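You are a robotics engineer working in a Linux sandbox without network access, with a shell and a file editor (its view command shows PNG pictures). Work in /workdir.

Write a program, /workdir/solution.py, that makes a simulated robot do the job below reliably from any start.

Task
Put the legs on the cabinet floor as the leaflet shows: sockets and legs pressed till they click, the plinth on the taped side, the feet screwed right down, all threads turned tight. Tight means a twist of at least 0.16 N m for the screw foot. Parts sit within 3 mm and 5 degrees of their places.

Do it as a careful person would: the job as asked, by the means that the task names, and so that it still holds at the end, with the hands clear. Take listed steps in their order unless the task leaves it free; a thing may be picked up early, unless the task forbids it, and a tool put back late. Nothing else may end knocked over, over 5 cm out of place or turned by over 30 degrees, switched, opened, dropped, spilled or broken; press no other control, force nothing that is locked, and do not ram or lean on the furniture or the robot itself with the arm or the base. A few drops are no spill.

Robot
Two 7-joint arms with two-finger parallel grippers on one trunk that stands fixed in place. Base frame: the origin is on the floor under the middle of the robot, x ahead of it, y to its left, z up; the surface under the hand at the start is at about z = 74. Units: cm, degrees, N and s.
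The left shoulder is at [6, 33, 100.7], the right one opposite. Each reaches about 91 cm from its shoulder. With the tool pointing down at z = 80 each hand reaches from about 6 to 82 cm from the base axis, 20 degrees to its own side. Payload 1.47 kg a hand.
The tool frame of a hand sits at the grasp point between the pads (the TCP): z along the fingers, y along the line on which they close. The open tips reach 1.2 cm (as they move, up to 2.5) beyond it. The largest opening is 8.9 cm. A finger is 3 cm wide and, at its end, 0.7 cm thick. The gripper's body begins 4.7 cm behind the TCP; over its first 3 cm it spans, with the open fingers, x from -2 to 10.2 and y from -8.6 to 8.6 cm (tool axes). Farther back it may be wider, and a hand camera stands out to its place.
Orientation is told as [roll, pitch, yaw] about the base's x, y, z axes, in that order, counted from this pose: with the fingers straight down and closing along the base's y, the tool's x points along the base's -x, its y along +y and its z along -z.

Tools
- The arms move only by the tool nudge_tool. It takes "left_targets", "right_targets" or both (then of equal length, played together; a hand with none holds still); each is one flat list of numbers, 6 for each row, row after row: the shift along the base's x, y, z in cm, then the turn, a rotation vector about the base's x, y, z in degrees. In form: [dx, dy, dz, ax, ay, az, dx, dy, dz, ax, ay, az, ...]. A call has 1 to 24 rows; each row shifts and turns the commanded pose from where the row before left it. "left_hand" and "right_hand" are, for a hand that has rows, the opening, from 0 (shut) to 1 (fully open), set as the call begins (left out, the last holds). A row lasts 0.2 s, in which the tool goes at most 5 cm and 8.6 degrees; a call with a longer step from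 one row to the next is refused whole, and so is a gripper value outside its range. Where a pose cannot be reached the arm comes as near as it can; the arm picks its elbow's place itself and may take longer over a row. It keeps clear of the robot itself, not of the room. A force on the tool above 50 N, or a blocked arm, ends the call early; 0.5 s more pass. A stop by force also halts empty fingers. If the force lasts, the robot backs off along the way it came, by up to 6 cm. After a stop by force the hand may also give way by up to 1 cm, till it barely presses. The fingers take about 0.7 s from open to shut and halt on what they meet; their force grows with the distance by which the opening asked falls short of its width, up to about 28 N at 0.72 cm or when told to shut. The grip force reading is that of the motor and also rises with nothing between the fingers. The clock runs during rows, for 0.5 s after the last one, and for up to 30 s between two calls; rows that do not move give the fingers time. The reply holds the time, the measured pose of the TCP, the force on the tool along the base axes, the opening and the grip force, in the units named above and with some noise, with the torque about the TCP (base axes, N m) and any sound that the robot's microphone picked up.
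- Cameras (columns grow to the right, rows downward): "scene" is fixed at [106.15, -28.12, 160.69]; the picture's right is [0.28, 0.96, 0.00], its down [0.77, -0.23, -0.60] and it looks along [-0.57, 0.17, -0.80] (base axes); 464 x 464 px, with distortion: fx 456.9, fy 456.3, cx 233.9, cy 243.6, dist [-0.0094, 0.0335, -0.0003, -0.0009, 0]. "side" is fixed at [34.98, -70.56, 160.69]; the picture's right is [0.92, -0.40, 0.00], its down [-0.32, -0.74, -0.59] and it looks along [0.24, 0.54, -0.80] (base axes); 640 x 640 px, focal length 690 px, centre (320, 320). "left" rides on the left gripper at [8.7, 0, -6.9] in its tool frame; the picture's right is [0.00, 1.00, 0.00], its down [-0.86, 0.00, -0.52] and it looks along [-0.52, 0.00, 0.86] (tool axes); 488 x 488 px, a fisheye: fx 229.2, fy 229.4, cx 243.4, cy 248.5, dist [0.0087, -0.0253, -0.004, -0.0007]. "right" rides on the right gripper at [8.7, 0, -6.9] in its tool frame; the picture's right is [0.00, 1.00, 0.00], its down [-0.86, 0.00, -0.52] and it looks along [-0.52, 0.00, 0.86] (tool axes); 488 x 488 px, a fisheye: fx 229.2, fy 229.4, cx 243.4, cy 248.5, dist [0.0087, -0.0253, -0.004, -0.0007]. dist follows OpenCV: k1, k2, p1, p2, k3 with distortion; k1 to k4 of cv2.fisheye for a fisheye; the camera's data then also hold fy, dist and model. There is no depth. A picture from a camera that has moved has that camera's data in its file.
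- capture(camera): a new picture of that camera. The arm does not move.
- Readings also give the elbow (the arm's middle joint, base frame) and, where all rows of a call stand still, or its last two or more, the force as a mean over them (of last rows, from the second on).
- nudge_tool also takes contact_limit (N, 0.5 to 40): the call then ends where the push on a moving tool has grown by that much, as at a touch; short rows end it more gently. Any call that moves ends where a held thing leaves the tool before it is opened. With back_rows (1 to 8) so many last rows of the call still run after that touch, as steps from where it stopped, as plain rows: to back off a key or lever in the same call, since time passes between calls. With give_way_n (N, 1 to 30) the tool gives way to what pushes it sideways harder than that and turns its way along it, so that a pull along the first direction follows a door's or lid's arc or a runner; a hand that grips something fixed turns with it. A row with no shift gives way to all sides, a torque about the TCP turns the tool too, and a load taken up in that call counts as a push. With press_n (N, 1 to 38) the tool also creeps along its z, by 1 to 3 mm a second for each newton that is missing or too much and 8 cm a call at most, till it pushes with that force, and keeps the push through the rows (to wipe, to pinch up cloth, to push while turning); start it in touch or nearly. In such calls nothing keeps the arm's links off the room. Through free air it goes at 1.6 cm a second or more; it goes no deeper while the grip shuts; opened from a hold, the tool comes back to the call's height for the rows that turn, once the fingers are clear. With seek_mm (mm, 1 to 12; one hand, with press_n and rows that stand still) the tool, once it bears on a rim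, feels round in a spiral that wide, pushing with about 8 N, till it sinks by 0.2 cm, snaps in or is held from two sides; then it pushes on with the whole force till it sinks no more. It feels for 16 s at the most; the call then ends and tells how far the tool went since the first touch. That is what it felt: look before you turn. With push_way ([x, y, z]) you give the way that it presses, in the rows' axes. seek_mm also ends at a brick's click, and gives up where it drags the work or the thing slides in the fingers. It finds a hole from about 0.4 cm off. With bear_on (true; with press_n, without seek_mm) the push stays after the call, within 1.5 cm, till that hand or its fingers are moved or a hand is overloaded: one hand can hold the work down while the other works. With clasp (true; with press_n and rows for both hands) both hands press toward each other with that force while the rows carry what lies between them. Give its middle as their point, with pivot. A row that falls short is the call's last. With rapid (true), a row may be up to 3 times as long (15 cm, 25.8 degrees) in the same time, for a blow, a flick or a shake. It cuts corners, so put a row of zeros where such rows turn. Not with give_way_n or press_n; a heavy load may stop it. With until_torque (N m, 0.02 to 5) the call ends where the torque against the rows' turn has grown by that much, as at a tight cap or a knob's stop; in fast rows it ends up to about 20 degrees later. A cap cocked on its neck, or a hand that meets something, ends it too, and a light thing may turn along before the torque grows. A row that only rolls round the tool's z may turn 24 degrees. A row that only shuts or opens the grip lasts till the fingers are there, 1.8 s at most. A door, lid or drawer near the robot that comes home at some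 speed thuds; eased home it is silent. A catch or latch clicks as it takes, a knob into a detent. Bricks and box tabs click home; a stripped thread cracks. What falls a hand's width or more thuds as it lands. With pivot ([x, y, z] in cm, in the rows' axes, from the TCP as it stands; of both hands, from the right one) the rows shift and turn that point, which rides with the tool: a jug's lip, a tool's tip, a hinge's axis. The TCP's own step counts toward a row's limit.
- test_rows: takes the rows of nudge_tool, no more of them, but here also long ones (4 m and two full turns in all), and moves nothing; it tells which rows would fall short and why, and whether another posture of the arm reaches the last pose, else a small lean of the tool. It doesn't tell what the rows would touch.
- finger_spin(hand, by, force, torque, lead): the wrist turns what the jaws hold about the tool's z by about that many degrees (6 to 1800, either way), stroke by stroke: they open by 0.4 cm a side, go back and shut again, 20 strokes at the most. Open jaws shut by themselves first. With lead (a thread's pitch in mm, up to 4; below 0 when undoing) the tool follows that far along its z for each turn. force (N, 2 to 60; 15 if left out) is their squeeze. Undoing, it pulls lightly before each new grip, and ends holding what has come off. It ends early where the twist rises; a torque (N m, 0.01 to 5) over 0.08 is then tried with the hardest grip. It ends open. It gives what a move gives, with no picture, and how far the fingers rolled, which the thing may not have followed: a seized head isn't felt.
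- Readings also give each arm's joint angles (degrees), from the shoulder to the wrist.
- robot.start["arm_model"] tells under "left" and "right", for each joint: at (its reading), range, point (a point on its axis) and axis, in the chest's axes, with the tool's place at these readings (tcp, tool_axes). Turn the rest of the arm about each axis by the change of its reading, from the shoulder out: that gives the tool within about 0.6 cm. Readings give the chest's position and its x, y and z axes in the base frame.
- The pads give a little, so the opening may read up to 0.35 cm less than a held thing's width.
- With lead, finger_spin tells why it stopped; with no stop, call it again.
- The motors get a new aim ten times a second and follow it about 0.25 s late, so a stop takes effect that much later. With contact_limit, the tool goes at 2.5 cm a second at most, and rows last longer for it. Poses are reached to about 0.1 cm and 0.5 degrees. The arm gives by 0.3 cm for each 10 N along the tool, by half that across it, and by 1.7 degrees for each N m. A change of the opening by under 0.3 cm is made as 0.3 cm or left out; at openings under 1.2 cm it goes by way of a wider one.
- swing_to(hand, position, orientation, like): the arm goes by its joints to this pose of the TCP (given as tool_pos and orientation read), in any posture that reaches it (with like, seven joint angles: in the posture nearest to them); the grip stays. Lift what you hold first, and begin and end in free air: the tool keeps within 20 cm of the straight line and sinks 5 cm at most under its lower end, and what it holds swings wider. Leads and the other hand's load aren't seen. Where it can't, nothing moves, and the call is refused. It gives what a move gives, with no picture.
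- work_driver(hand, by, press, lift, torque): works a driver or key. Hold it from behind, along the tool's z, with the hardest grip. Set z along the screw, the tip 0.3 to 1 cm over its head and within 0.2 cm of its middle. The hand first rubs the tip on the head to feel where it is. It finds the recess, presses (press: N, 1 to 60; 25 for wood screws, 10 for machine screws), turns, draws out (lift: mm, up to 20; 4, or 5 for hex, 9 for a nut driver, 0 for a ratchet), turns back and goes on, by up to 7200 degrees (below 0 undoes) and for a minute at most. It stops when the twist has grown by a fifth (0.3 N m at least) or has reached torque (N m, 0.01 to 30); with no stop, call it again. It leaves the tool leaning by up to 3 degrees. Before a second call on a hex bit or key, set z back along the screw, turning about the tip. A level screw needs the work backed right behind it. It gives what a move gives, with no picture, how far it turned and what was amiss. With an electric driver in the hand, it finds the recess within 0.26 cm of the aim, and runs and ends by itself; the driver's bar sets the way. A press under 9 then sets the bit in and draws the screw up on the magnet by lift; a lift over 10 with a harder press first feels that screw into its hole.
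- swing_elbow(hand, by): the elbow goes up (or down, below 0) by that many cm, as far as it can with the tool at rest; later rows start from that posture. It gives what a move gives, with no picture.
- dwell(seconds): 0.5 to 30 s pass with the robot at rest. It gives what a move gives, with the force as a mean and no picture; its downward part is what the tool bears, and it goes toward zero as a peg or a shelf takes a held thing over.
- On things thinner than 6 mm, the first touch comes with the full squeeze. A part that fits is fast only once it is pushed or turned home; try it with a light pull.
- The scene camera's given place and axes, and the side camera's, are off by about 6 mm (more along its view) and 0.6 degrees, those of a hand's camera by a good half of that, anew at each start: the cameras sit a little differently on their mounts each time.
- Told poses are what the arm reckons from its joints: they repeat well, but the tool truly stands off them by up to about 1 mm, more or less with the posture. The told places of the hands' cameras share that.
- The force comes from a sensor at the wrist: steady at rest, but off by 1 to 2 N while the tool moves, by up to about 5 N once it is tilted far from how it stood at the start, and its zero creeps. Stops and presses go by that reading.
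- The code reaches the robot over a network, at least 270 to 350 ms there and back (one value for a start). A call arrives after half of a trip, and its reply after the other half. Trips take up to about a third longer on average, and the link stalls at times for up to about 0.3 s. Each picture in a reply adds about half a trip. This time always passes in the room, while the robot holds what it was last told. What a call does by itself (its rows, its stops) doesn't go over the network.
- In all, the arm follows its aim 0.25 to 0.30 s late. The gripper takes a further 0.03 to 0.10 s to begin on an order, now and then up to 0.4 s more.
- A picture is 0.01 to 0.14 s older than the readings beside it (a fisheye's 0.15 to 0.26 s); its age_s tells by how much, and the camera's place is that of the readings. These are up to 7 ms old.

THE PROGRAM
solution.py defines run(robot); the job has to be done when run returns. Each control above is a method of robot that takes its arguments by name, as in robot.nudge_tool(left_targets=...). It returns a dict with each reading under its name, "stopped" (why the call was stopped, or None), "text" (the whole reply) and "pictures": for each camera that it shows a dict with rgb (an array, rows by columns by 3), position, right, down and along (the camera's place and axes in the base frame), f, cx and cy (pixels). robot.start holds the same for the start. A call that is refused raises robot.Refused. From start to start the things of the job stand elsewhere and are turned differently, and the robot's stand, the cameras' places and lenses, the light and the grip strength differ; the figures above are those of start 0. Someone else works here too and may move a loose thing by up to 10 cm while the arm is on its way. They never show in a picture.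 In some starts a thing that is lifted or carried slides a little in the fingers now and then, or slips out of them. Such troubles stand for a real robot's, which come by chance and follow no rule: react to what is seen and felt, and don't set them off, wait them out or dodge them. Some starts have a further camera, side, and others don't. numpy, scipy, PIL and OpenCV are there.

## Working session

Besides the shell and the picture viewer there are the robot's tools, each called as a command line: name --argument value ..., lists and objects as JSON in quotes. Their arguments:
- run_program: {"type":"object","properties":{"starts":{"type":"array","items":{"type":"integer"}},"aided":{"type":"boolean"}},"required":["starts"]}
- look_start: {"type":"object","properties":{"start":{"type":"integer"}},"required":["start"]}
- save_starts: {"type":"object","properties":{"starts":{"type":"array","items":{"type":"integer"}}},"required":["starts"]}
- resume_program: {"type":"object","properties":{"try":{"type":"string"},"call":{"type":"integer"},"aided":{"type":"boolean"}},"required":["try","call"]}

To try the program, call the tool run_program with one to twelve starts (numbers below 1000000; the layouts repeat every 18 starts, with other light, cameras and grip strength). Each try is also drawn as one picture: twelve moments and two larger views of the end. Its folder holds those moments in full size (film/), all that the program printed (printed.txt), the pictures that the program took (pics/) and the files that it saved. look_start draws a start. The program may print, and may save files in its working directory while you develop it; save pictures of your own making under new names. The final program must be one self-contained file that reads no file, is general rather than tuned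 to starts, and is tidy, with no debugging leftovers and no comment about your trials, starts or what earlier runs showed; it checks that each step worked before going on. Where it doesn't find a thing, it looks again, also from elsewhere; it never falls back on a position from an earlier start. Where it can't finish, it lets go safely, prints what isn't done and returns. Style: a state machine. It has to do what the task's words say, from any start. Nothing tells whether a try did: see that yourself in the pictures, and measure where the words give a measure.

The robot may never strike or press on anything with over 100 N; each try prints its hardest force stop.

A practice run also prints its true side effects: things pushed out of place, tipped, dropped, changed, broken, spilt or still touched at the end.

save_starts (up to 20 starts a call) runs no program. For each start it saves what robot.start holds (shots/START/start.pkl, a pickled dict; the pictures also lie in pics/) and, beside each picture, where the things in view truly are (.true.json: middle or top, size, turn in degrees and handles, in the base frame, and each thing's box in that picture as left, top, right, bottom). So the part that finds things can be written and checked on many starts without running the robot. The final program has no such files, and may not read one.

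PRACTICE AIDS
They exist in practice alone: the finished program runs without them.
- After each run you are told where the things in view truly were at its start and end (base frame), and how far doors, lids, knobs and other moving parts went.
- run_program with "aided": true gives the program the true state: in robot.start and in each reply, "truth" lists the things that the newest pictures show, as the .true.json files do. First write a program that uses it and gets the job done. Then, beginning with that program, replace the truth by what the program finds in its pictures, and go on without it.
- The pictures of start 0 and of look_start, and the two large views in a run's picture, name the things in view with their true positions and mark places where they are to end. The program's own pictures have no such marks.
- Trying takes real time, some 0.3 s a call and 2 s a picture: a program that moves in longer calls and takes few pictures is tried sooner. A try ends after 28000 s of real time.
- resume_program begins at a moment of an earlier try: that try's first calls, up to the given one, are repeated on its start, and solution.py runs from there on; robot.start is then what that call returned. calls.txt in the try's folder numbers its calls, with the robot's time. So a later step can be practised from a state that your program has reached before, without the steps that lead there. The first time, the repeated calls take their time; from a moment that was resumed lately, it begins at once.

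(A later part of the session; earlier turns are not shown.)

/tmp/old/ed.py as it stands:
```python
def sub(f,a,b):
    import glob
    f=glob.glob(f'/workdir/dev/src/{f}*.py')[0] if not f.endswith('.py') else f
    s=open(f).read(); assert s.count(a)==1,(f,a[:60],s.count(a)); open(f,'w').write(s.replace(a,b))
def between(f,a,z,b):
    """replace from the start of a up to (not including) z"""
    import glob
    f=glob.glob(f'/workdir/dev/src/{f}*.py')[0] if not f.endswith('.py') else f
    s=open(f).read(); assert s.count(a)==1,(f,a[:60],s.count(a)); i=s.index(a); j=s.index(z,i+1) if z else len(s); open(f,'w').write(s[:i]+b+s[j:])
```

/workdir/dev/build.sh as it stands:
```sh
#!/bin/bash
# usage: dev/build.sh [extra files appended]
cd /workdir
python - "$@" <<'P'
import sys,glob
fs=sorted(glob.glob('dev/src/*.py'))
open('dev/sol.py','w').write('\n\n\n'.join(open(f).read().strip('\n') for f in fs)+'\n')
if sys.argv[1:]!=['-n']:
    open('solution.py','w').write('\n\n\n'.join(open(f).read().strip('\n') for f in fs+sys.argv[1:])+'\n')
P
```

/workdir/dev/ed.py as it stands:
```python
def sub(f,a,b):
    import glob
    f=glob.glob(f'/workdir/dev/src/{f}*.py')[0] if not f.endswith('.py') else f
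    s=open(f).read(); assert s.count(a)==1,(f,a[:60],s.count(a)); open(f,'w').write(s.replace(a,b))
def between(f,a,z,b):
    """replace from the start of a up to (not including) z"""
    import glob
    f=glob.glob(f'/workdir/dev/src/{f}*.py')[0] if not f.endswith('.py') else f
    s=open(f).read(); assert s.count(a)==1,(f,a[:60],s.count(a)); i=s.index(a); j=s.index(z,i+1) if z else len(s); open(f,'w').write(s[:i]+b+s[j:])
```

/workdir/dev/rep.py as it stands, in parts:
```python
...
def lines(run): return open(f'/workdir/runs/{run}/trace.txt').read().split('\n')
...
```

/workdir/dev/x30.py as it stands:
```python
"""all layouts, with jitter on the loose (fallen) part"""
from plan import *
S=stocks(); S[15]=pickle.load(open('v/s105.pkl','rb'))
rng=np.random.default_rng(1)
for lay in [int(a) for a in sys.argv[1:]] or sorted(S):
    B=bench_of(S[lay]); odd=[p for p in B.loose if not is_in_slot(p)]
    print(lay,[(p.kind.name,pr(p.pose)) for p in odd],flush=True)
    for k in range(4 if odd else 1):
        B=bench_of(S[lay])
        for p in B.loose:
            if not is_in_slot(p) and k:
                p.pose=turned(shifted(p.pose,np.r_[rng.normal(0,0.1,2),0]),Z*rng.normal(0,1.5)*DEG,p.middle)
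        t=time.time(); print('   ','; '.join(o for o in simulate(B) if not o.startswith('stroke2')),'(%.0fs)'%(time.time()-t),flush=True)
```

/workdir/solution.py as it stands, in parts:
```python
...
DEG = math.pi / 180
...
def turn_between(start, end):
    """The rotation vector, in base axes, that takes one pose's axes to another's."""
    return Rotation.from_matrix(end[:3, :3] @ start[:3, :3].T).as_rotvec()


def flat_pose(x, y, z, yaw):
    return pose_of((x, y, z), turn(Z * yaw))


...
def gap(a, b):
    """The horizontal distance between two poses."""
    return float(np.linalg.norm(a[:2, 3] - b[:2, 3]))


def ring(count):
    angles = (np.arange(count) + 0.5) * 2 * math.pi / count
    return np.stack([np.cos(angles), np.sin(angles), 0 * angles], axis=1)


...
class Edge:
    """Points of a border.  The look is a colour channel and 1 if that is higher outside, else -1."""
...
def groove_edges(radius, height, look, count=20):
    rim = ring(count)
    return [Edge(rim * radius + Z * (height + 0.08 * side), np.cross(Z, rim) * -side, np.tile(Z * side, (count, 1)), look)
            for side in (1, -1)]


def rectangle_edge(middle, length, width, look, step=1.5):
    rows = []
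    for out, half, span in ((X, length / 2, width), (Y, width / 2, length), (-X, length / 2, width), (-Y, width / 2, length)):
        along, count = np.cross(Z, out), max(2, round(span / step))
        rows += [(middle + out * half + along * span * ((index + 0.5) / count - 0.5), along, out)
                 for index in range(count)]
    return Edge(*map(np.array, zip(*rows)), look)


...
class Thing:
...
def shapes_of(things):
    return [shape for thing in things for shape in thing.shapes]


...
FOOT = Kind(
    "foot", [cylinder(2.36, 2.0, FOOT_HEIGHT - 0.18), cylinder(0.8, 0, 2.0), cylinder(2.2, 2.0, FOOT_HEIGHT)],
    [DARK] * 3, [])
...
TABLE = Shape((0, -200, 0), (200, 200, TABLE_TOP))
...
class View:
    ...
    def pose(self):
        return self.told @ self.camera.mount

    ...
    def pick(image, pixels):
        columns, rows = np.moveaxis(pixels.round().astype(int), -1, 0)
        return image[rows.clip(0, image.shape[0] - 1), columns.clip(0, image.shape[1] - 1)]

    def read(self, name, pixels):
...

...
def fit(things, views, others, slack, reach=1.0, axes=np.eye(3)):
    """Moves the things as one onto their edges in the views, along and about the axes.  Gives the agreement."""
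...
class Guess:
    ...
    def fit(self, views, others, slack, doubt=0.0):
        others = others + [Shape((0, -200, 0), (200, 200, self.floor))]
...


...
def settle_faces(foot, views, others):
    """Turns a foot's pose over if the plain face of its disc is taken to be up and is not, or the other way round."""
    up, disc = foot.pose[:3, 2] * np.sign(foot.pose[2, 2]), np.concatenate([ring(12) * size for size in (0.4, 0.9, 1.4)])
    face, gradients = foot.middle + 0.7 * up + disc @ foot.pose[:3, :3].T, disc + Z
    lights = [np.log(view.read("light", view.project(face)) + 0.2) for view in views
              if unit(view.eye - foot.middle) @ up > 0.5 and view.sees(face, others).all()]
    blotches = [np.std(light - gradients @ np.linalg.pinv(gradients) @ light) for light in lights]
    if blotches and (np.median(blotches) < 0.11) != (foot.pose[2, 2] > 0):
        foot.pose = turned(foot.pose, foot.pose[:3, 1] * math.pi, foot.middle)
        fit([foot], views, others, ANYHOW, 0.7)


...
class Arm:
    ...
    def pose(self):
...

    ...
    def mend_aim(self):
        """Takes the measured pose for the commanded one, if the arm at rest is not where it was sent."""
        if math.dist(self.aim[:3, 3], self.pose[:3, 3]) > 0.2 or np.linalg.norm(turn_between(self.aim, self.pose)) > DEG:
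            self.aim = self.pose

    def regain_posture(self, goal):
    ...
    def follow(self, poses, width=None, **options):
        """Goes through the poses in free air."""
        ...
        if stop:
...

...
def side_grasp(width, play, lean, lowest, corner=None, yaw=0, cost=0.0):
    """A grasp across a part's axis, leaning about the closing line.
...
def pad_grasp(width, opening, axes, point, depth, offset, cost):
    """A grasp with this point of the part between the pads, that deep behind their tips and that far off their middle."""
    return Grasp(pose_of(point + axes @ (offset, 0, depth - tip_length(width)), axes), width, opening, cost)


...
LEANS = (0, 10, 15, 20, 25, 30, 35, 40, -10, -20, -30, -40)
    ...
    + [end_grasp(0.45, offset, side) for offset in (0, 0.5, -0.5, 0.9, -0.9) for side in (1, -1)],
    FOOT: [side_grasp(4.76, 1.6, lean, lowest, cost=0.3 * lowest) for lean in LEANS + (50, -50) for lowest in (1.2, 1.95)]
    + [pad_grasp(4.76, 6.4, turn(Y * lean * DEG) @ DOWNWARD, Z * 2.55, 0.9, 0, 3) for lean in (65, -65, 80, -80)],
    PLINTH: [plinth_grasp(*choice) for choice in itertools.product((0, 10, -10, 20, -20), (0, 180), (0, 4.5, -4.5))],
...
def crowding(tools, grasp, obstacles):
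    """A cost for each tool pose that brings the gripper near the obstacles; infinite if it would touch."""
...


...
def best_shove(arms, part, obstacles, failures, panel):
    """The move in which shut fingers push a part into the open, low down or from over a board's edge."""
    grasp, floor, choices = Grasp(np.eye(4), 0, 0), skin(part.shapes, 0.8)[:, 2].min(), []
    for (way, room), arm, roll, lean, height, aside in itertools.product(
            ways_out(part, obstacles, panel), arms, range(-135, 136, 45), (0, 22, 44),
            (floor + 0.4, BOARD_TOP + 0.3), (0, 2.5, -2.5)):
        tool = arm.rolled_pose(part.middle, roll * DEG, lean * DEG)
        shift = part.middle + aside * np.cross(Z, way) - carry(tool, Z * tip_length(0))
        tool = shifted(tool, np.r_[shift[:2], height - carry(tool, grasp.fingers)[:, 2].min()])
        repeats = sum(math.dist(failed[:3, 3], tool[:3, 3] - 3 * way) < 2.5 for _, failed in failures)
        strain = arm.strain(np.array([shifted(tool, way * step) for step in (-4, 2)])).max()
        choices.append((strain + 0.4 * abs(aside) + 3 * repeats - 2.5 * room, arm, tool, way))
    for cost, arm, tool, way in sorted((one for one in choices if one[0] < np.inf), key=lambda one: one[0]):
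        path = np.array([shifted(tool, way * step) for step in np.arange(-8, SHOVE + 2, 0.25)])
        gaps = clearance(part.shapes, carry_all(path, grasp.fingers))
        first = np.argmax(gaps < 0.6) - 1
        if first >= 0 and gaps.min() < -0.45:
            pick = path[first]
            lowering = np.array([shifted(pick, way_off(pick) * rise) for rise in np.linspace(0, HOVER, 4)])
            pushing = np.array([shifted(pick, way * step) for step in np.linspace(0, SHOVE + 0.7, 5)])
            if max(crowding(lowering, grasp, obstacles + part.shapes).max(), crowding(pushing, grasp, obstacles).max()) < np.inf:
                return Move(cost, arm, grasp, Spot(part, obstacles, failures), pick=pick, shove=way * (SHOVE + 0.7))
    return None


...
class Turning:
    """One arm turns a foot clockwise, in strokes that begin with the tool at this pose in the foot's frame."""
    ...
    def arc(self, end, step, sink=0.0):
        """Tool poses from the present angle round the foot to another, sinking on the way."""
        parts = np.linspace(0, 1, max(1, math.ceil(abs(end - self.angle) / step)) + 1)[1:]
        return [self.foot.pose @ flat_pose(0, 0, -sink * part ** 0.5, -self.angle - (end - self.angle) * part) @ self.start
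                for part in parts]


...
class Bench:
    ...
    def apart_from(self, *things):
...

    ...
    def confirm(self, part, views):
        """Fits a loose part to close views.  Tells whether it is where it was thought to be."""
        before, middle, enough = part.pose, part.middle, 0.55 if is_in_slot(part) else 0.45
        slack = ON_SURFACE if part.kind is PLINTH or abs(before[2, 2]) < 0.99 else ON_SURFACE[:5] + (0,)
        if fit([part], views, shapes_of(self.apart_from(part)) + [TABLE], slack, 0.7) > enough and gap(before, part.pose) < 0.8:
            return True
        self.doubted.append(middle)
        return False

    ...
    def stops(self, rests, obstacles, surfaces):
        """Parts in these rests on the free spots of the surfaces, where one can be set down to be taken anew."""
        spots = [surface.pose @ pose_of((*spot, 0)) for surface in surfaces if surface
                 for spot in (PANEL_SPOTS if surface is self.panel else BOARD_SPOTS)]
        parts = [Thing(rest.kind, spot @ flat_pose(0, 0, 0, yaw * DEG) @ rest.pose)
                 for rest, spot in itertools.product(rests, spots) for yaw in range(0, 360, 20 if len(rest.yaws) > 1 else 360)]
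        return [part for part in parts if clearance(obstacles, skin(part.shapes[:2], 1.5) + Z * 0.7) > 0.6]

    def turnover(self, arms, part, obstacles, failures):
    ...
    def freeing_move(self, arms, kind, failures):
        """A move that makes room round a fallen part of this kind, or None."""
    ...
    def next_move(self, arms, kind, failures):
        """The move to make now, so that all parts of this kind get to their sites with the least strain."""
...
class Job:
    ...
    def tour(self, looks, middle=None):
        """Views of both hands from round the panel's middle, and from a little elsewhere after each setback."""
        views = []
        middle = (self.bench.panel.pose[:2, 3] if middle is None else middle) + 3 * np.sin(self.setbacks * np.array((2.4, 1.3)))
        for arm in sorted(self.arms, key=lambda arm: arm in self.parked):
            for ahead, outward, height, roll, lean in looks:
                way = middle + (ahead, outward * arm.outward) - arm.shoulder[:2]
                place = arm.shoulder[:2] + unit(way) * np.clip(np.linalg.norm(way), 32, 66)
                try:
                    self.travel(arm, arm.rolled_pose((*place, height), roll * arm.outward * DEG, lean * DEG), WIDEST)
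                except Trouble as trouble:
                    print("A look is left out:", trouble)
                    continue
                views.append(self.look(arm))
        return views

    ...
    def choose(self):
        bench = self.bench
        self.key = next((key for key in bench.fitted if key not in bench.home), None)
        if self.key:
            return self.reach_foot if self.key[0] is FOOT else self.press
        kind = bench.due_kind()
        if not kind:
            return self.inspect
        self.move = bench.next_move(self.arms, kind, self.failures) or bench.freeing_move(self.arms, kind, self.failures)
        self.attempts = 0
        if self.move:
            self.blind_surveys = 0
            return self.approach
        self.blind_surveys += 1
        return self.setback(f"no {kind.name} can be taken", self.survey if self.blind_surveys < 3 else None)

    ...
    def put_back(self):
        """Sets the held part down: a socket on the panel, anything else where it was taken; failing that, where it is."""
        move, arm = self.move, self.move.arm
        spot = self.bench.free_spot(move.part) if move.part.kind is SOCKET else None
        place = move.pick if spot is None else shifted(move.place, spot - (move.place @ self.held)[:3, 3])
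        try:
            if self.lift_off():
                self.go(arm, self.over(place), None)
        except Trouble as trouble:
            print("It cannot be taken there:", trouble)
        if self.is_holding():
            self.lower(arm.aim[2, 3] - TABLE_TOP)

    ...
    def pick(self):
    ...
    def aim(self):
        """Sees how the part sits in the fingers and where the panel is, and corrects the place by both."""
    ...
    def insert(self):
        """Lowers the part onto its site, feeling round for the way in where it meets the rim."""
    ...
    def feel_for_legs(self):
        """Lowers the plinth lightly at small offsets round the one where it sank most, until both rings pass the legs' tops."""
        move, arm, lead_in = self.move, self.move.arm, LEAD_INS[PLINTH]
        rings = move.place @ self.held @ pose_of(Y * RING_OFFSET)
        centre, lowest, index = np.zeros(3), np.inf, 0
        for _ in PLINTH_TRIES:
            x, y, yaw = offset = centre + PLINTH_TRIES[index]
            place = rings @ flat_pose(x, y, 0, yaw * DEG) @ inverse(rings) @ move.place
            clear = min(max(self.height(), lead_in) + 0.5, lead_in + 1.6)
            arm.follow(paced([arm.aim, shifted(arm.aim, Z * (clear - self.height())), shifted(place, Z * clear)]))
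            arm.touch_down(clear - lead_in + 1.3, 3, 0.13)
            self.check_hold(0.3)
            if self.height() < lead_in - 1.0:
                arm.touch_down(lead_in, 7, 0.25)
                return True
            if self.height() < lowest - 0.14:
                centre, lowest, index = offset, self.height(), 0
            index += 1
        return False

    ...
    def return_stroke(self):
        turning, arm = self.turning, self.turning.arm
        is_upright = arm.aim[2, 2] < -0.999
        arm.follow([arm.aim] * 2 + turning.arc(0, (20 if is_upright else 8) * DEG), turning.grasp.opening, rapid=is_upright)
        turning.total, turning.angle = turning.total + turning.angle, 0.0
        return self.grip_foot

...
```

```bash
cd /workdir/dev; cat src/10_geometry.py src/30_camera.py
```

```text
"""Puts the legs on a cabinet floor: sockets, legs, plinth and screw feet.

Lengths are in cm and angles in radians, except where they go to or come from
the robot.  A pose is a 4 x 4 matrix in the base frame.
"""
import itertools
import math
from dataclasses import dataclass, replace
from functools import cached_property, lru_cache

import cv2
import numpy as np
from scipy import ndimage
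from scipy.optimize import linear_sum_assignment
from scipy.spatial.transform import Rotation

# --------------------------------------------------------------------------
# Geometry
# --------------------------------------------------------------------------

X, Y, Z = np.eye(3)
DEG = math.pi / 180


def pose_of(place=(0, 0, 0), axes=None):
    pose = np.eye(4)
    pose[:3, 3] = place
    if axes is not None:
        pose[:3, :3] = axes
    return pose


def turn(vector):
    return Rotation.from_rotvec(vector).as_matrix()


def turn_between(start, end):
    """The rotation vector, in base axes, that takes one pose's axes to another's."""
    return Rotation.from_matrix(end[:3, :3] @ start[:3, :3].T).as_rotvec()


def flat_pose(x, y, z, yaw):
    return pose_of((x, y, z), turn(Z * yaw))


def yaw_of(pose):
    return math.atan2(pose[1, 0], pose[0, 0])


def wrap(angle, period=2 * math.pi):
    return (angle + period / 2) % period - period / 2


def unit(vector):
    return vector / (np.linalg.norm(vector, axis=-1, keepdims=True) + 1e-12)


def inverse(pose):
    return pose_of(-pose[:3, :3].T @ pose[:3, 3], pose[:3, :3].T)


def carry(pose, points):
    return np.asarray(points, float) @ pose[:3, :3].T + pose[:3, 3]


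def shifted(pose, shift):
    return pose_of(pose[:3, 3] + shift, pose[:3, :3])


def turned(pose, vector, about):
    """The pose turned by a rotation vector about a point."""
    return pose_of(about, turn(vector)) @ pose_of(-np.asarray(about, float)) @ pose


def tilt_of(axis):
    """The shortest rotation vector that takes the vertical to this axis."""
    normal = np.cross(Z, axis)
    if np.linalg.norm(normal) < 1e-9:
        normal = X
    return unit(normal) * math.acos(np.clip(axis[2], -1, 1))


def gap(a, b):
    """The horizontal distance between two poses."""
    return float(np.linalg.norm(a[:2, 3] - b[:2, 3]))


def ring(count):
    angles = (np.arange(count) + 0.5) * 2 * math.pi / count
    return np.stack([np.cos(angles), np.sin(angles), 0 * angles], axis=1)


class Shape:
    """A box, or the upright cylinder inscribed in it, at a pose."""

    def __init__(self, low, high, is_round=False, pose=None):
        self.low, self.high = np.array(low, float), np.array(high, float)
        self.middle, self.half = (self.low + self.high) / 2, (self.high - self.low) / 2
        self.is_round = is_round
        self.pose = np.eye(4) if pose is None else pose
        self.into = inverse(self.pose)
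        self.centre, self.radius = carry(self.pose, self.middle), math.hypot(*self.half)

    def at(self, pose):
        return Shape(self.low, self.high, self.is_round, pose @ self.pose)

    def grown(self, margin):
        return Shape(self.low - margin, self.high + margin, self.is_round, self.pose)

    def distance(self, points):
        """Signed distance of points from the surface."""
        local = np.abs(carry(self.into, points) - self.middle)
        if self.is_round:
            radial = np.hypot(local[..., 0], local[..., 1]) - self.half[0]
            out = np.stack([radial, local[..., 2] - self.half[2]], axis=-1)
        else:
            out = local - self.half
        return np.linalg.norm(np.maximum(out, 0), axis=-1) + np.minimum(out.max(axis=-1), 0)

    def blocks(self, eye, points, reach=1.0):
        """Whether the rays from the eye meet the shape within reach times the way to the points."""
        start = carry(self.into, eye) - self.middle
        way = (points - eye) @ self.into[:3, :3].T
        way = np.where(np.abs(way) < 1e-9, 1e-9, way)
        one, other = (-self.half - start) / way, (self.half - start) / way
        enter = np.minimum(one, other).max(axis=-1)
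        leave = np.maximum(one, other).min(axis=-1)
        if self.is_round:
            square = (way[..., :2] ** 2).sum(axis=-1)
            nearest = -(way[..., :2] @ start[:2]) / square
            spread = nearest ** 2 - (start[:2] @ start[:2] - self.half[0] ** 2) / square
            root = np.sqrt(np.maximum(spread, 0))
            enter, leave = np.maximum(enter, nearest - root), np.minimum(leave, nearest + root)
        return (enter < leave) & (leave > 0) & (enter < reach)


def cylinder(radius, bottom, top, x=0.0, y=0.0):
    return Shape((x - radius, y - radius, bottom), (x + radius, y + radius, top), True)


def blocked(shapes, eye, points, reach=1.0):
    """Whether the rays from the eye meet any of the shapes within reach times the way to the points."""
    hidden = np.zeros(points.shape[:-1], bool)
    for shape in shapes:
        hidden |= shape.blocks(eye, points, reach)
    return hidden


def near_sight(shapes, eye, target, radius):
    """Those of the shapes that may hide something within the radius of the target."""
    way = target - eye
    centres = np.array([shape.centre for shape in shapes]).reshape(-1, 3) - eye
    misses = np.linalg.norm(centres - np.clip(centres @ way / (way @ way), 0, 1)[:, None] * way, axis=1)
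    return [shape for shape, miss in zip(shapes, misses) if miss < shape.radius + radius]


def skin(shapes, step):
    """Points on the surfaces of the shapes, about a step apart."""
    found = []
    for shape in shapes:
        lines = [np.linspace(-half, half, max(2, math.ceil(2 * half / step) + 1)) for half in shape.half]
        grid = np.stack(np.meshgrid(*lines, indexing="ij"), axis=-1).reshape(-1, 3)
        grid = grid[(np.abs(grid) > shape.half - 1e-6).any(axis=1)]
        if shape.is_round:
            squeeze = np.abs(grid[:, :2]).max(axis=1) / (np.hypot(grid[:, 0], grid[:, 1]) + 1e-9)
            grid[:, :2] *= squeeze[:, None]
        found.append(carry(shape.pose, grid + shape.middle))
    return np.concatenate(found)


def clearance(shapes, points, enough=3.0):
    """The least distance to the shapes, up to enough, over the last axis of points."""
    listed = points.reshape(-1, 3)
    least = np.full(len(listed), enough)
    for shape in shapes:
        spread = np.abs(shape.pose[:3, :3]) @ shape.half + enough
        near = np.flatnonzero(listed[:, 2] < shape.centre[2] + spread[2])
        near = near[(np.abs(listed[near] - shape.centre) < spread).all(axis=1)]
        least[near] = np.minimum(least[near], shape.distance(listed[near]))
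    return least.reshape(points.shape[:-1]).min(axis=-1)


def carry_all(poses, points):
    return np.einsum("nij,kj->nki", poses[:, :3, :3], points) + poses[:, None, :3, 3]
# --------------------------------------------------------------------------
# Pictures, and fitting a thing's edges to them
# --------------------------------------------------------------------------

WOOD = np.array([1.22, 1.0, 0.77])
CHANNELS = {"light": (0.33, 0.34, 0.33), "warm": (1, 0, -1), "glow": (1.32, 0, -0.79),
            "pale": (-1.2, 0, 1.9), "orange": (1.6, -1.95, 0)}


def ramp(values, low, high):
    return np.clip((values - low) / (high - low), 0, 1)


def flat_grid(xs, ys, z):
    xs, ys = np.meshgrid(xs, ys, indexing="ij")
    return np.stack([xs, ys, np.full_like(xs, z)], axis=-1)


class Camera:
    """What has been learnt about a hand's camera: its true place on its mount and its colour cast."""

    def __init__(self):
        self.mount = np.eye(4)
        self.gains = None


class View:
    """A hand camera's picture, with its colours scaled so that the table reads as WOOD."""

    def __init__(self, picture, camera, screens):
        self.picture, self.camera = picture, camera
        self.told = pose_of(picture["position"], np.array([picture[name] for name in ("right", "down", "along")]).T)
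        self.focus = np.array([picture["f"], picture.get("fy", picture["f"])])
        self.centre = np.array([picture["cx"], picture["cy"]])
        self.rgb = cv2.GaussianBlur(picture["rgb"].astype(np.float32), (0, 0), 0.7)
        self.is_open = self.shows_none_of([shape.grown(0.15) for shape in screens])
        self.balance()
        self.channels = {name: self.rgb @ np.float32(mix) for name, mix in CHANNELS.items()}
        self.warmth = self.channels["warmth"] = self.channels["warm"] / (self.channels["light"] + 0.1)

    @property
    def pose(self):
        return self.told @ self.camera.mount

    @property
    def eye(self):
        return self.pose[:3, 3]

    def spread(self, angle):
        """How far from the picture's centre a ray at this angle lands, in focal lengths."""
        bends = self.picture.get("dist", (0, 0))
        if self.picture.get("model") == "fisheye":
            return angle * np.polyval(np.r_[bends[::-1], 1], angle ** 2)
        slope = np.tan(angle)
        return slope * (1 + bends[0] * slope ** 2 + bends[1] * slope ** 4)

    def project(self, points):
        local = carry(inverse(self.pose), points)
        radius = np.hypot(local[..., 0], local[..., 1]) + 1e-9
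        spread = self.spread(np.minimum(np.arctan2(radius, local[..., 2]), 1.3))
        return self.centre + self.focus * local[..., :2] * (spread / radius)[..., None]

    def shows_none_of(self, shapes):
        """A mask of the pixels within the lens's circle whose rays miss all these shapes."""
        height, width = self.rgb.shape[:2]
        slopes = (flat_grid(np.arange(1.0, width, 3), np.arange(1.0, height, 3), 0)[..., :2] - self.centre) / self.focus
        spread = np.linalg.norm(slopes, axis=-1, keepdims=True)
        angles = np.linspace(0, 1.3, 131)
        angle = np.interp(spread, self.spread(angles), angles)
        rays = carry(self.pose, np.concatenate([unit(slopes) * np.sin(angle), np.cos(angle)], axis=-1))
        mask = (spread[..., 0] * self.focus[0] < 0.48 * width) & ~blocked(shapes, self.eye, rays, np.inf)
        mask = np.kron(mask.T, np.ones((3, 3), bool))
        mask = np.pad(mask, (0, 3))[:height, :width]
        mask[[0, -1]] = mask[:, [0, -1]] = False
        return mask

    def balance(self):
        camera = self.camera
        pixels = self.project(flat_grid(np.arange(42.0, 90), np.arange(-60.0, 45), TABLE_TOP))
        colours = self.pick(self.rgb, pixels[self.pick(self.is_open, pixels)]) + 1
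        if camera.gains is None:
            warmth = np.log(colours[:, 0] / colours[:, 2])
            camera.gains = WOOD / np.median(colours[warmth > np.percentile(warmth, 45)], axis=0)
        colours = colours * camera.gains
        is_wood = np.abs(np.log(colours[:, 0] / colours[:, 2] * WOOD[2] / WOOD[0])) < 0.12
        if is_wood.sum() > 100:
            camera.gains = camera.gains / np.median(colours[is_wood, 1])
        self.rgb *= np.float32(camera.gains)

    @staticmethod
    def pick(image, pixels):
        columns, rows = np.moveaxis(pixels.round().astype(int), -1, 0)
        return image[rows.clip(0, image.shape[0] - 1), columns.clip(0, image.shape[1] - 1)]

    def read(self, name, pixels):
        return ndimage.map_coordinates(self.channels[name], [pixels[..., 1], pixels[..., 0]], order=1, mode="nearest")

    def steps(self, look, lines):
        """The steps of colour along lines that cross an edge outward.

        Black plastic may shine lighter than wood in the shade, but it is never as warm.
        Grey plastic is a little bluer than the white panel, and may be lighter or darker than it.
        """
        values = self.read(look[0], lines) * look[1]
        steps = values[:, 4:] - values[:, :-4]
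        if look is DARK:
            warmth = self.read("warmth", lines)
            return np.maximum(steps, 0.6 * (warmth[:, 4:] - warmth[:, :-4]))
        if look is GREY:
            light, outside = np.log(self.read("light", lines) + 0.2), values[:, len(values[0]) // 2:]
            on_tape, on_wood = outside.min(axis=1, keepdims=True) < -0.4, outside.max(axis=1, keepdims=True) > 0.22
            on_white = 1.5 * steps + 0.3 * np.abs(light[:, 4:] - light[:, :-4])
            return np.select([on_tape, on_wood], [np.abs(steps), steps], on_white)
        return steps

    def sees(self, points, shapes=()):
        return self.pick(self.is_open, self.project(points)) & ~blocked(shapes, self.eye, points, 0.99)

    def greyness(self, panel):
        """How much each pixel looks like the grey and black plastic of the small parts.

        On the panel that is much darker than the white, or a little bluer, which shadows are not.
        """
        light, is_dim = self.channels["light"], ramp(self.channels["light"], 2.0, 1.6)
        on_panel = self.is_open & ~self.shows_none_of([panel.shapes[0].grown(0.3)])
        if on_panel.sum() > 200:
            shade, blue = light / np.median(light[on_panel]), np.median(self.warmth[on_panel]) - self.warmth
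            on_white = np.maximum(ramp(shade, 0.5, 0.35), ramp(blue, 0.02, 0.05) * ramp(shade, 1.6, 1.4))
            is_dim = np.where(on_panel, on_white, is_dim)
        return ramp(self.warmth, 0.26, 0.14) * ramp(self.warmth, -0.5, -0.35) * is_dim

    @cached_property
    def whiteness(self):
        """From 1 on white or taped faces to -1 on wood; 0 where it is too dark to tell."""
        return (2 * ramp(self.warmth, 0.28, 0.14) - 1) * ramp(self.channels["light"], 0.3, 0.6)


def mean_over(views, images, points, masks=None, doubt=0.2):
    """The mean of the views' images at the points, drawn toward zero where few views show them."""
    total, count = np.zeros(points.shape[:-1]), np.full(points.shape[:-1], doubt)
    for view, image, mask in zip(views, images, masks or [view.is_open for view in views]):
        pixels = view.project(points)
        weight = view.pick(mask, pixels) * (25 / np.maximum(np.linalg.norm(points - view.eye, axis=-1), 25)) ** 2
        total += weight * view.pick(image, pixels)
        count += weight
    return total / count


def creases(shape, eye):
    """Points and directions of the lines on a shape that may form its outline."""
    half = shape.half
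    if shape.is_round:
        count = int(np.clip(10 * half[0], 8, 24))
        rim = ring(count)
        points, along = [rim * half[0] + Z * half[2] * side for side in (1, -1)], [np.cross(Z, rim)] * 2
        start = carry(shape.into, eye) - shape.middle
        away, steps = math.hypot(start[0], start[1]), round(half[2] * 3)
        for side in (1, -1) if away > half[0] and steps else ():
            angle = math.atan2(start[1], start[0]) + side * math.acos(half[0] / away)
            heights = ((np.arange(steps) + 0.5) / steps * 2 - 1) * half[2]
            points.append(turn(Z * angle) @ X * half[0] + heights[:, None] * Z)
            along.append(np.tile(Z, (steps, 1)))
    else:
        points, along = [], []
        for axis, way in enumerate((X, Y, Z)):
            steps = max(1, round(half[axis] * 1.3))
            line = ((np.arange(steps) + 0.5) / steps * 2 - 1)[:, None] * way * half
            for corner in ((0, 1, 1), (0, 1, -1), (0, -1, 1), (0, -1, -1)):
                points.append(line + np.roll(corner, axis) * half)
                along.append(np.tile(way, (steps, 1)))
    return carry(shape.pose, np.concatenate(points) + shape.middle), np.concatenate(along) @ shape.pose[:3, :3].T


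def edges_in_view(thing, view, others):
    """The parts of a thing's outline and of the edges on it that the view should show."""
    kind, eye = thing.kind, carry(inverse(thing.pose), view.eye)
    others = near_sight(others, view.eye, thing.middle, kind.shapes[0].radius + 2)
    edges = [edge.facing(eye) for edge in kind.edges]
    for shape, look in zip(kind.shapes, kind.looks):
        points, along = creases(shape, eye)
        outward = unit(np.cross(along, points - eye))
        outward *= np.sign(((points - shape.centre) * outward).sum(axis=1))[:, None]
        edges.append(Edge(points, along, outward, look).only(
            ~blocked(kind.shapes, eye, points + 0.04 * outward, np.inf)))
    shown = [edge.only(view.sees(carry(thing.pose, edge.points + 0.2 * edge.outward), others)) for edge in edges]
    return [edge for edge in shown if len(edge.points)]


class Match:
    """Where one view shows steps of colour near a thing's edges."""

    def __init__(self, thing, view, edges, reach):
        self.thing, self.view = thing, view
        self.points, along, outward = (
            np.concatenate([getattr(edge, name) for edge in edges]) for name in ("points", "along", "outward"))
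        pixels = self.pixels()
        self.normals = unit(view.project(carry(thing.pose, self.points + 0.05 * along)) - pixels)[:, ::-1] * (1, -1)
        beside = view.project(carry(thing.pose, self.points + 0.05 * outward)) - pixels
        self.normals *= np.sign((beside * self.normals).sum(axis=1))[:, None]
        self.scale = view.focus[0] / np.linalg.norm(carry(thing.pose, self.points) - view.eye, axis=1)
        spans = np.clip(reach * self.scale, 2.0, 30)[:, None]
        offsets = np.arange(-math.ceil(spans.max()) - 1.5, math.ceil(spans.max()) + 1.6, 0.5)
        lines = pixels[:, None] + offsets[:, None] * self.normals[:, None]
        cuts = np.cumsum([len(edge.points) for edge in edges])[:-1]
        steps = np.concatenate([view.steps(edge.look, part) for edge, part in zip(edges, np.split(lines, cuts))])
        before, step, after, offsets = steps[:, :-2], steps[:, 1:-1], steps[:, 2:], offsets[3:-3]
        usable = (step >= before) & (step > after) & (np.abs(offsets) <= spans) & view.pick(view.is_open, lines[:, 3:-3])
        best = (np.arange(len(pixels)), np.argmax(usable * step * (1 - 0.6 * (offsets / spans) ** 2), axis=1))
        shift = (before - after)[best] / np.minimum((before + after - 2 * step)[best], -1e-6)
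        self.found = pixels + (offsets[best[1]] + np.clip(shift, -1, 1) / 4)[:, None] * self.normals
        self.weights = usable[best] * ramp(step[best], 0.03, 0.12)

    def pixels(self):
        return self.view.project(carry(self.thing.pose, self.points))

    def misses(self):
        return ((self.pixels() - self.found) * self.normals).sum(axis=1)


def matches_of(things, views, others, reach):
    matches = []
    for thing, view in itertools.product(things, views):
        edges = edges_in_view(thing, view, list(others) + shapes_of(t for t in things if t is not thing))
        if edges:
            matches.append(Match(thing, view, edges, reach))
    return matches


def agreement(things, views, others=()):
    """The share of the things' edges that the views show where they should be."""
    matches = matches_of(things, views, others, 0.2)
    hits = sum((match.weights * ramp(np.abs(match.misses()) - 0.05 * match.scale, 1.6, 0.6)).sum() for match in matches)
    return hits / max(sum(len(match.points) for match in matches), 16)


def adjust(apply, slack, things, views, others, reach):
    """Finds the values for apply, of about the size of slack, that lay the things' edges on the views' edges."""
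    values, free = np.zeros(len(slack)), np.flatnonzero(slack)
    for stage in (reach, reach * 0.6, reach * 0.35, min(reach * 0.2, 0.2), 0.12):
        matches = matches_of(things, views, others, stage)
        if not matches:
            break

        def misses(trial):
            apply(trial)
            return np.concatenate([match.misses() for match in matches])

        weights = np.concatenate([match.weights for match in matches])
        widths = np.maximum(np.concatenate([match.scale for match in matches]) * stage * 0.4, 0.7)
        now = misses(values)
        slopes = np.stack([(misses(values + slack * (np.arange(len(slack)) == index) * 0.01) - now) / 0.01
                           for index in free], axis=1)
        known, change = values[free] / slack[free], np.zeros(len(free))
        for _ in range(5):
            trust = weights / (1 + ((now + slopes @ change) / widths) ** 2) / (2 * widths) ** 2
            change = -np.linalg.solve(slopes.T @ (slopes * trust[:, None]) + np.eye(len(free)),
                                      slopes.T @ (trust * now) + known)
        values[free] += change * slack[free]
        apply(values)


def moved(pose, values, about, axes=np.eye(3)):
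    return shifted(turned(pose, axes @ values[3:6], about), axes @ values[:3])


def fit(things, views, others, slack, reach=1.0, axes=np.eye(3)):
    """Moves the things as one onto their edges in the views, along and about the axes.  Gives the agreement."""
    starts, middle = [thing.pose for thing in things], things[0].middle

    def apply(values):
        motion = moved(np.eye(4), values, middle, axes)
        for thing, start in zip(things, starts):
            thing.pose = motion @ start

    adjust(apply, np.array(slack, float), things, views, others, reach)
    return agreement(things, views, others)


def calibrate(cameras, panel, views, others):
    """Finds how the cameras truly sit on their mounts, from views of the panel from all round."""
    start, middle = panel.pose, panel.middle

    def apply(values):
        panel.pose = moved(start, values, middle)
        for camera, own in zip(cameras, values[6:].reshape(-1, 6)):
            camera.mount = pose_of(own[:3], turn(own[3:]))

    slack = np.array([2, 2, 0.02, 0, 0, 0.1] + ([0.4] * 3 + [0.5 * DEG] * 3) * len(cameras))
    adjust(apply, slack, [panel], views, others, 1.2)
```

```bash
cd /workdir/dev; cat > /tmp/e.py <<'E'
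import sys; sys.path.insert(0,'/workdir/dev')
from ed import *
sub('20','''    return [Edge(rim * radius + Z * (height + 0.08 * side), np.cross(Z, rim) * -side, np.tile(Z * side, (count, 1)), look)
            for side in (1, -1)]''','''    return [Edge(rim * radius + Z * height + 0.08 * out, np.cross(rim, out), np.tile(out, (count, 1)), look)
            for out in (Z, -Z)]''')
sub('20','''    for out, half, span in ((X, length / 2, width), (Y, width / 2, length), (-X, length / 2, width), (-Y, width / 2, length)):
''','''    for out, depth, span in ((X, length, width), (Y, width, length), (-X, length, width), (-Y, width, length)):
''')
sub('20','(middle + out * half + along','(middle + out * depth / 2 + along')
sub('30','''        usable = (step >= before) & (step > after) & (np.abs(offsets) <= spans) & view.pick(view.is_open, lines[:, 3:-3])
''','''        is_peak = (step >= before) & (step > after)
        usable = is_peak & (np.abs(offsets) <= spans) & view.pick(view.is_open, lines[:, 3:-3])
''')
sub('40','''    up, disc = foot.pose[:3, 2] * np.sign(foot.pose[2, 2]), np.concatenate([ring(12) * size for size in (0.4, 0.9, 1.4)])
''','''    up = foot.pose[:3, 2] * np.sign(foot.pose[2, 2])
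    disc = np.concatenate([ring(12) * size for size in (0.4, 0.9, 1.4)])
''')
sub('50','''        if math.dist(self.aim[:3, 3], self.pose[:3, 3]) > 0.2 or np.linalg.norm(turn_between(self.aim, self.pose)) > DEG:
            self.aim = self.pose
''','''        pose = self.pose
        if math.dist(self.aim[:3, 3], pose[:3, 3]) > 0.2 or np.linalg.norm(turn_between(self.aim, pose)) > DEG:
            self.aim = pose
''')
sub('60','between the pads, that deep behind their tips and that far off their middle.','between the pads, so deep behind their tips and so far off their middle.')
sub('60','''    FOOT: [side_grasp(4.76, 1.6, lean, lowest, cost=0.3 * lowest) for lean in LEANS + (50, -50) for lowest in (1.2, 1.95)]
''','''    FOOT: [side_grasp(4.76, 1.6, lean, low, cost=0.3 * low) for lean in LEANS + (50, -50) for low in (1.2, 1.95)]
''')
sub('60','''            if max(crowding(lowering, grasp, obstacles + part.shapes).max(), crowding(pushing, grasp, obstacles).max()) < np.inf:
''','''            costs = np.r_[crowding(lowering, grasp, obstacles + part.shapes), crowding(pushing, grasp, obstacles)]
            if np.isfinite(costs).all():
''')
sub('60','''        return [self.foot.pose @ flat_pose(0, 0, -sink * part ** 0.5, -self.angle - (end - self.angle) * part) @ self.start
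                for part in parts]''','''        angles = self.angle + (end - self.angle) * parts
        return [self.foot.pose @ flat_pose(0, 0, -sink * part ** 0.5, -angle) @ self.start
                for part, angle in zip(parts, angles)]''')
sub('70','''        if fit([part], views, shapes_of(self.apart_from(part)) + [TABLE], slack, 0.7) > enough and gap(before, part.pose) < 0.8:
''','''        score = fit([part], views, shapes_of(self.apart_from(part)) + [TABLE], slack, 0.7)
        if score > enough and gap(before, part.pose) < 0.8:
''')
sub('70','''                 for rest, spot in itertools.product(rests, spots) for yaw in range(0, 360, 20 if len(rest.yaws) > 1 else 360)]
''','''                 for rest, spot in itertools.product(rests, spots)
                 for yaw in range(0, 360, 20 if len(rest.yaws) > 1 else 360)]
''')
sub('80','''        middle = (self.bench.panel.pose[:2, 3] if middle is None else middle) + 3 * np.sin(self.setbacks * np.array((2.4, 1.3)))
''','''        aside = 3 * np.sin(self.setbacks * np.array((2.4, 1.3)))
        middle = (self.bench.panel.pose[:2, 3] if middle is None else middle) + aside
''')
sub('80','''        self.move = bench.next_move(self.arms, kind, self.failures) or bench.freeing_move(self.arms, kind, self.failures)
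''','''        self.move = (bench.next_move(self.arms, kind, self.failures)
                     or bench.freeing_move(self.arms, kind, self.failures))
''')
sub('80','Sets the held part down: a socket on the panel, anything else where it was taken; failing that, where it is.','Sets the held part down: a socket on the panel, any other where it was taken; failing that, where it is.')
sub('80','Lowers the plinth lightly at small offsets round the one where it sank most, until both rings pass the legs\' tops.','Lowers the plinth lightly at offsets round the one where it sank most, until both rings pass over the legs.')
sub('80','''        arm.follow([arm.aim] * 2 + turning.arc(0, (20 if is_upright else 8) * DEG), turning.grasp.opening, rapid=is_upright)
''','''        back = turning.arc(0, (20 if is_upright else 8) * DEG)
        arm.follow([arm.aim] * 2 + back, turning.grasp.opening, rapid=is_upright)
''')
E
python3 /tmp/e.py; awk 'length>120{print FILENAME":"FNR": "length": "$0}' src/*.py; ./build.sh; cd /workdir; python3 - <<'E'
import importlib.util,sys,glob,numpy as np
def load(name,text):
    import types; m=types.ModuleType(name); sys.modules[name]=m; exec(compile(text,name,'exec'),m.__dict__); return m
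old=load('old','\n\n'.join(open(f).read() for f in sorted(glob.glob('dev/keep/src_018/*.py'))))
new=load('new',open('solution.py').read())
for k in ('PANEL','LEG','SOCKET'):
    for a,b in zip(getattr(old,k).edges,getattr(new,k).edges):
        assert all(np.allclose(getattr(a,n),getattr(b,n)) for n in ('points','along','outward')),k
f=lambda m: m.Turning(None,None,m.Thing(m.FOOT,m.flat_pose(1,2,3,.4)),m.flat_pose(.1,.2,.3,1),3.0,0.4).arc(2.5,0.14,0.2)
assert np.allclose(f(old),f(new)); print('same')
E
python3 -m pyflakes solution.py 2>&1 | head; diff <(cat dev/keep/src_018/*.py) <(cat dev/src/*.py) | wc -l
```

```text
src/80_job.py:340: 121:         """Lowers the plinth lightly at offsets round the one where it sank most, until both rings pass over the legs."""
same
python3.13: No module named pyflakes
184
```

```bash
cd /workdir/dev; python3 - <<'E'
from ed import *
sub('80','until both rings pass over the legs.','until both rings are on the legs.')
E
./build.sh; rm -rf keep/src_021; cp -r src keep/src_021; awk 'length>120' ../solution.py | wc -l; pkill -f x30.py; tail -14 v/x30c.txt; cd ..; python3 -c "import solution"; grep -n -i -E "truth|debug|pickle|open\(" solution.py | head
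```

```text
0
    l-L c4 l15>15 r10>-31; l1R c10 l48>42 r110>5; stroke300 l0; stroke300 l0 (24s)
    l-L c4 l15>15 r12>-31; l1R c10 l48>42 r110>5; stroke300 l0; stroke300 l0 (24s)
    l-L c4 l15>15 r10>-31; l1R c10 l48>42 r110>5; stroke300 l0; stroke300 l0 (46s)
8 [('leg', '(76.93 15.87 75.43 yaw -165.7 tilt 90.0)')]
    l0R c12 l40>50 r-27>1; stroke300 l10; stroke300 l0 (22s)
    l0R c12 l40>50 r-26>1; stroke300 l10; stroke300 l0 (15s)
    l0R c12 l40>50 r-27>1; stroke300 l10; stroke300 l0 (15s)
    l0R c12 l40>50 r-25>1; stroke300 l10; stroke300 l0 (15s)
14 [('leg', '(92.81 18.09 75.43 yaw 165.9 tilt 90.0)')]
    s3R c7 l30>30 r45>83; l2L c14 l40>50 r-5>-115; f2L c4 l25>25 r2>0; stroke120 l35; stroke130 l25; stroke300 l0 (15s)
    s3R c7 l30>30 r45>83; l2L c14 l40>50 r-5>-115; f2L c4 l25>25 r2>0; stroke120 l35; stroke130 l25; stroke300 l0 (14s)
    s3R c7 l30>30 r45>83; l2L c14 l40>50 r-7>-115; f2L c4 l25>25 r2>0; stroke120 l35; stroke130 l25; stroke300 l0 (15s)
    s3R c7 l30>30 r45>83; l2L c14 l40>50 r-5>-115; f2L c4 l25>25 r2>0; stroke120 l35; stroke130 l25; stroke300 l0 (15s)
16 [('leg', '(79.63 1.63 75.43 yaw 84.5 tilt 90.0)')]
```

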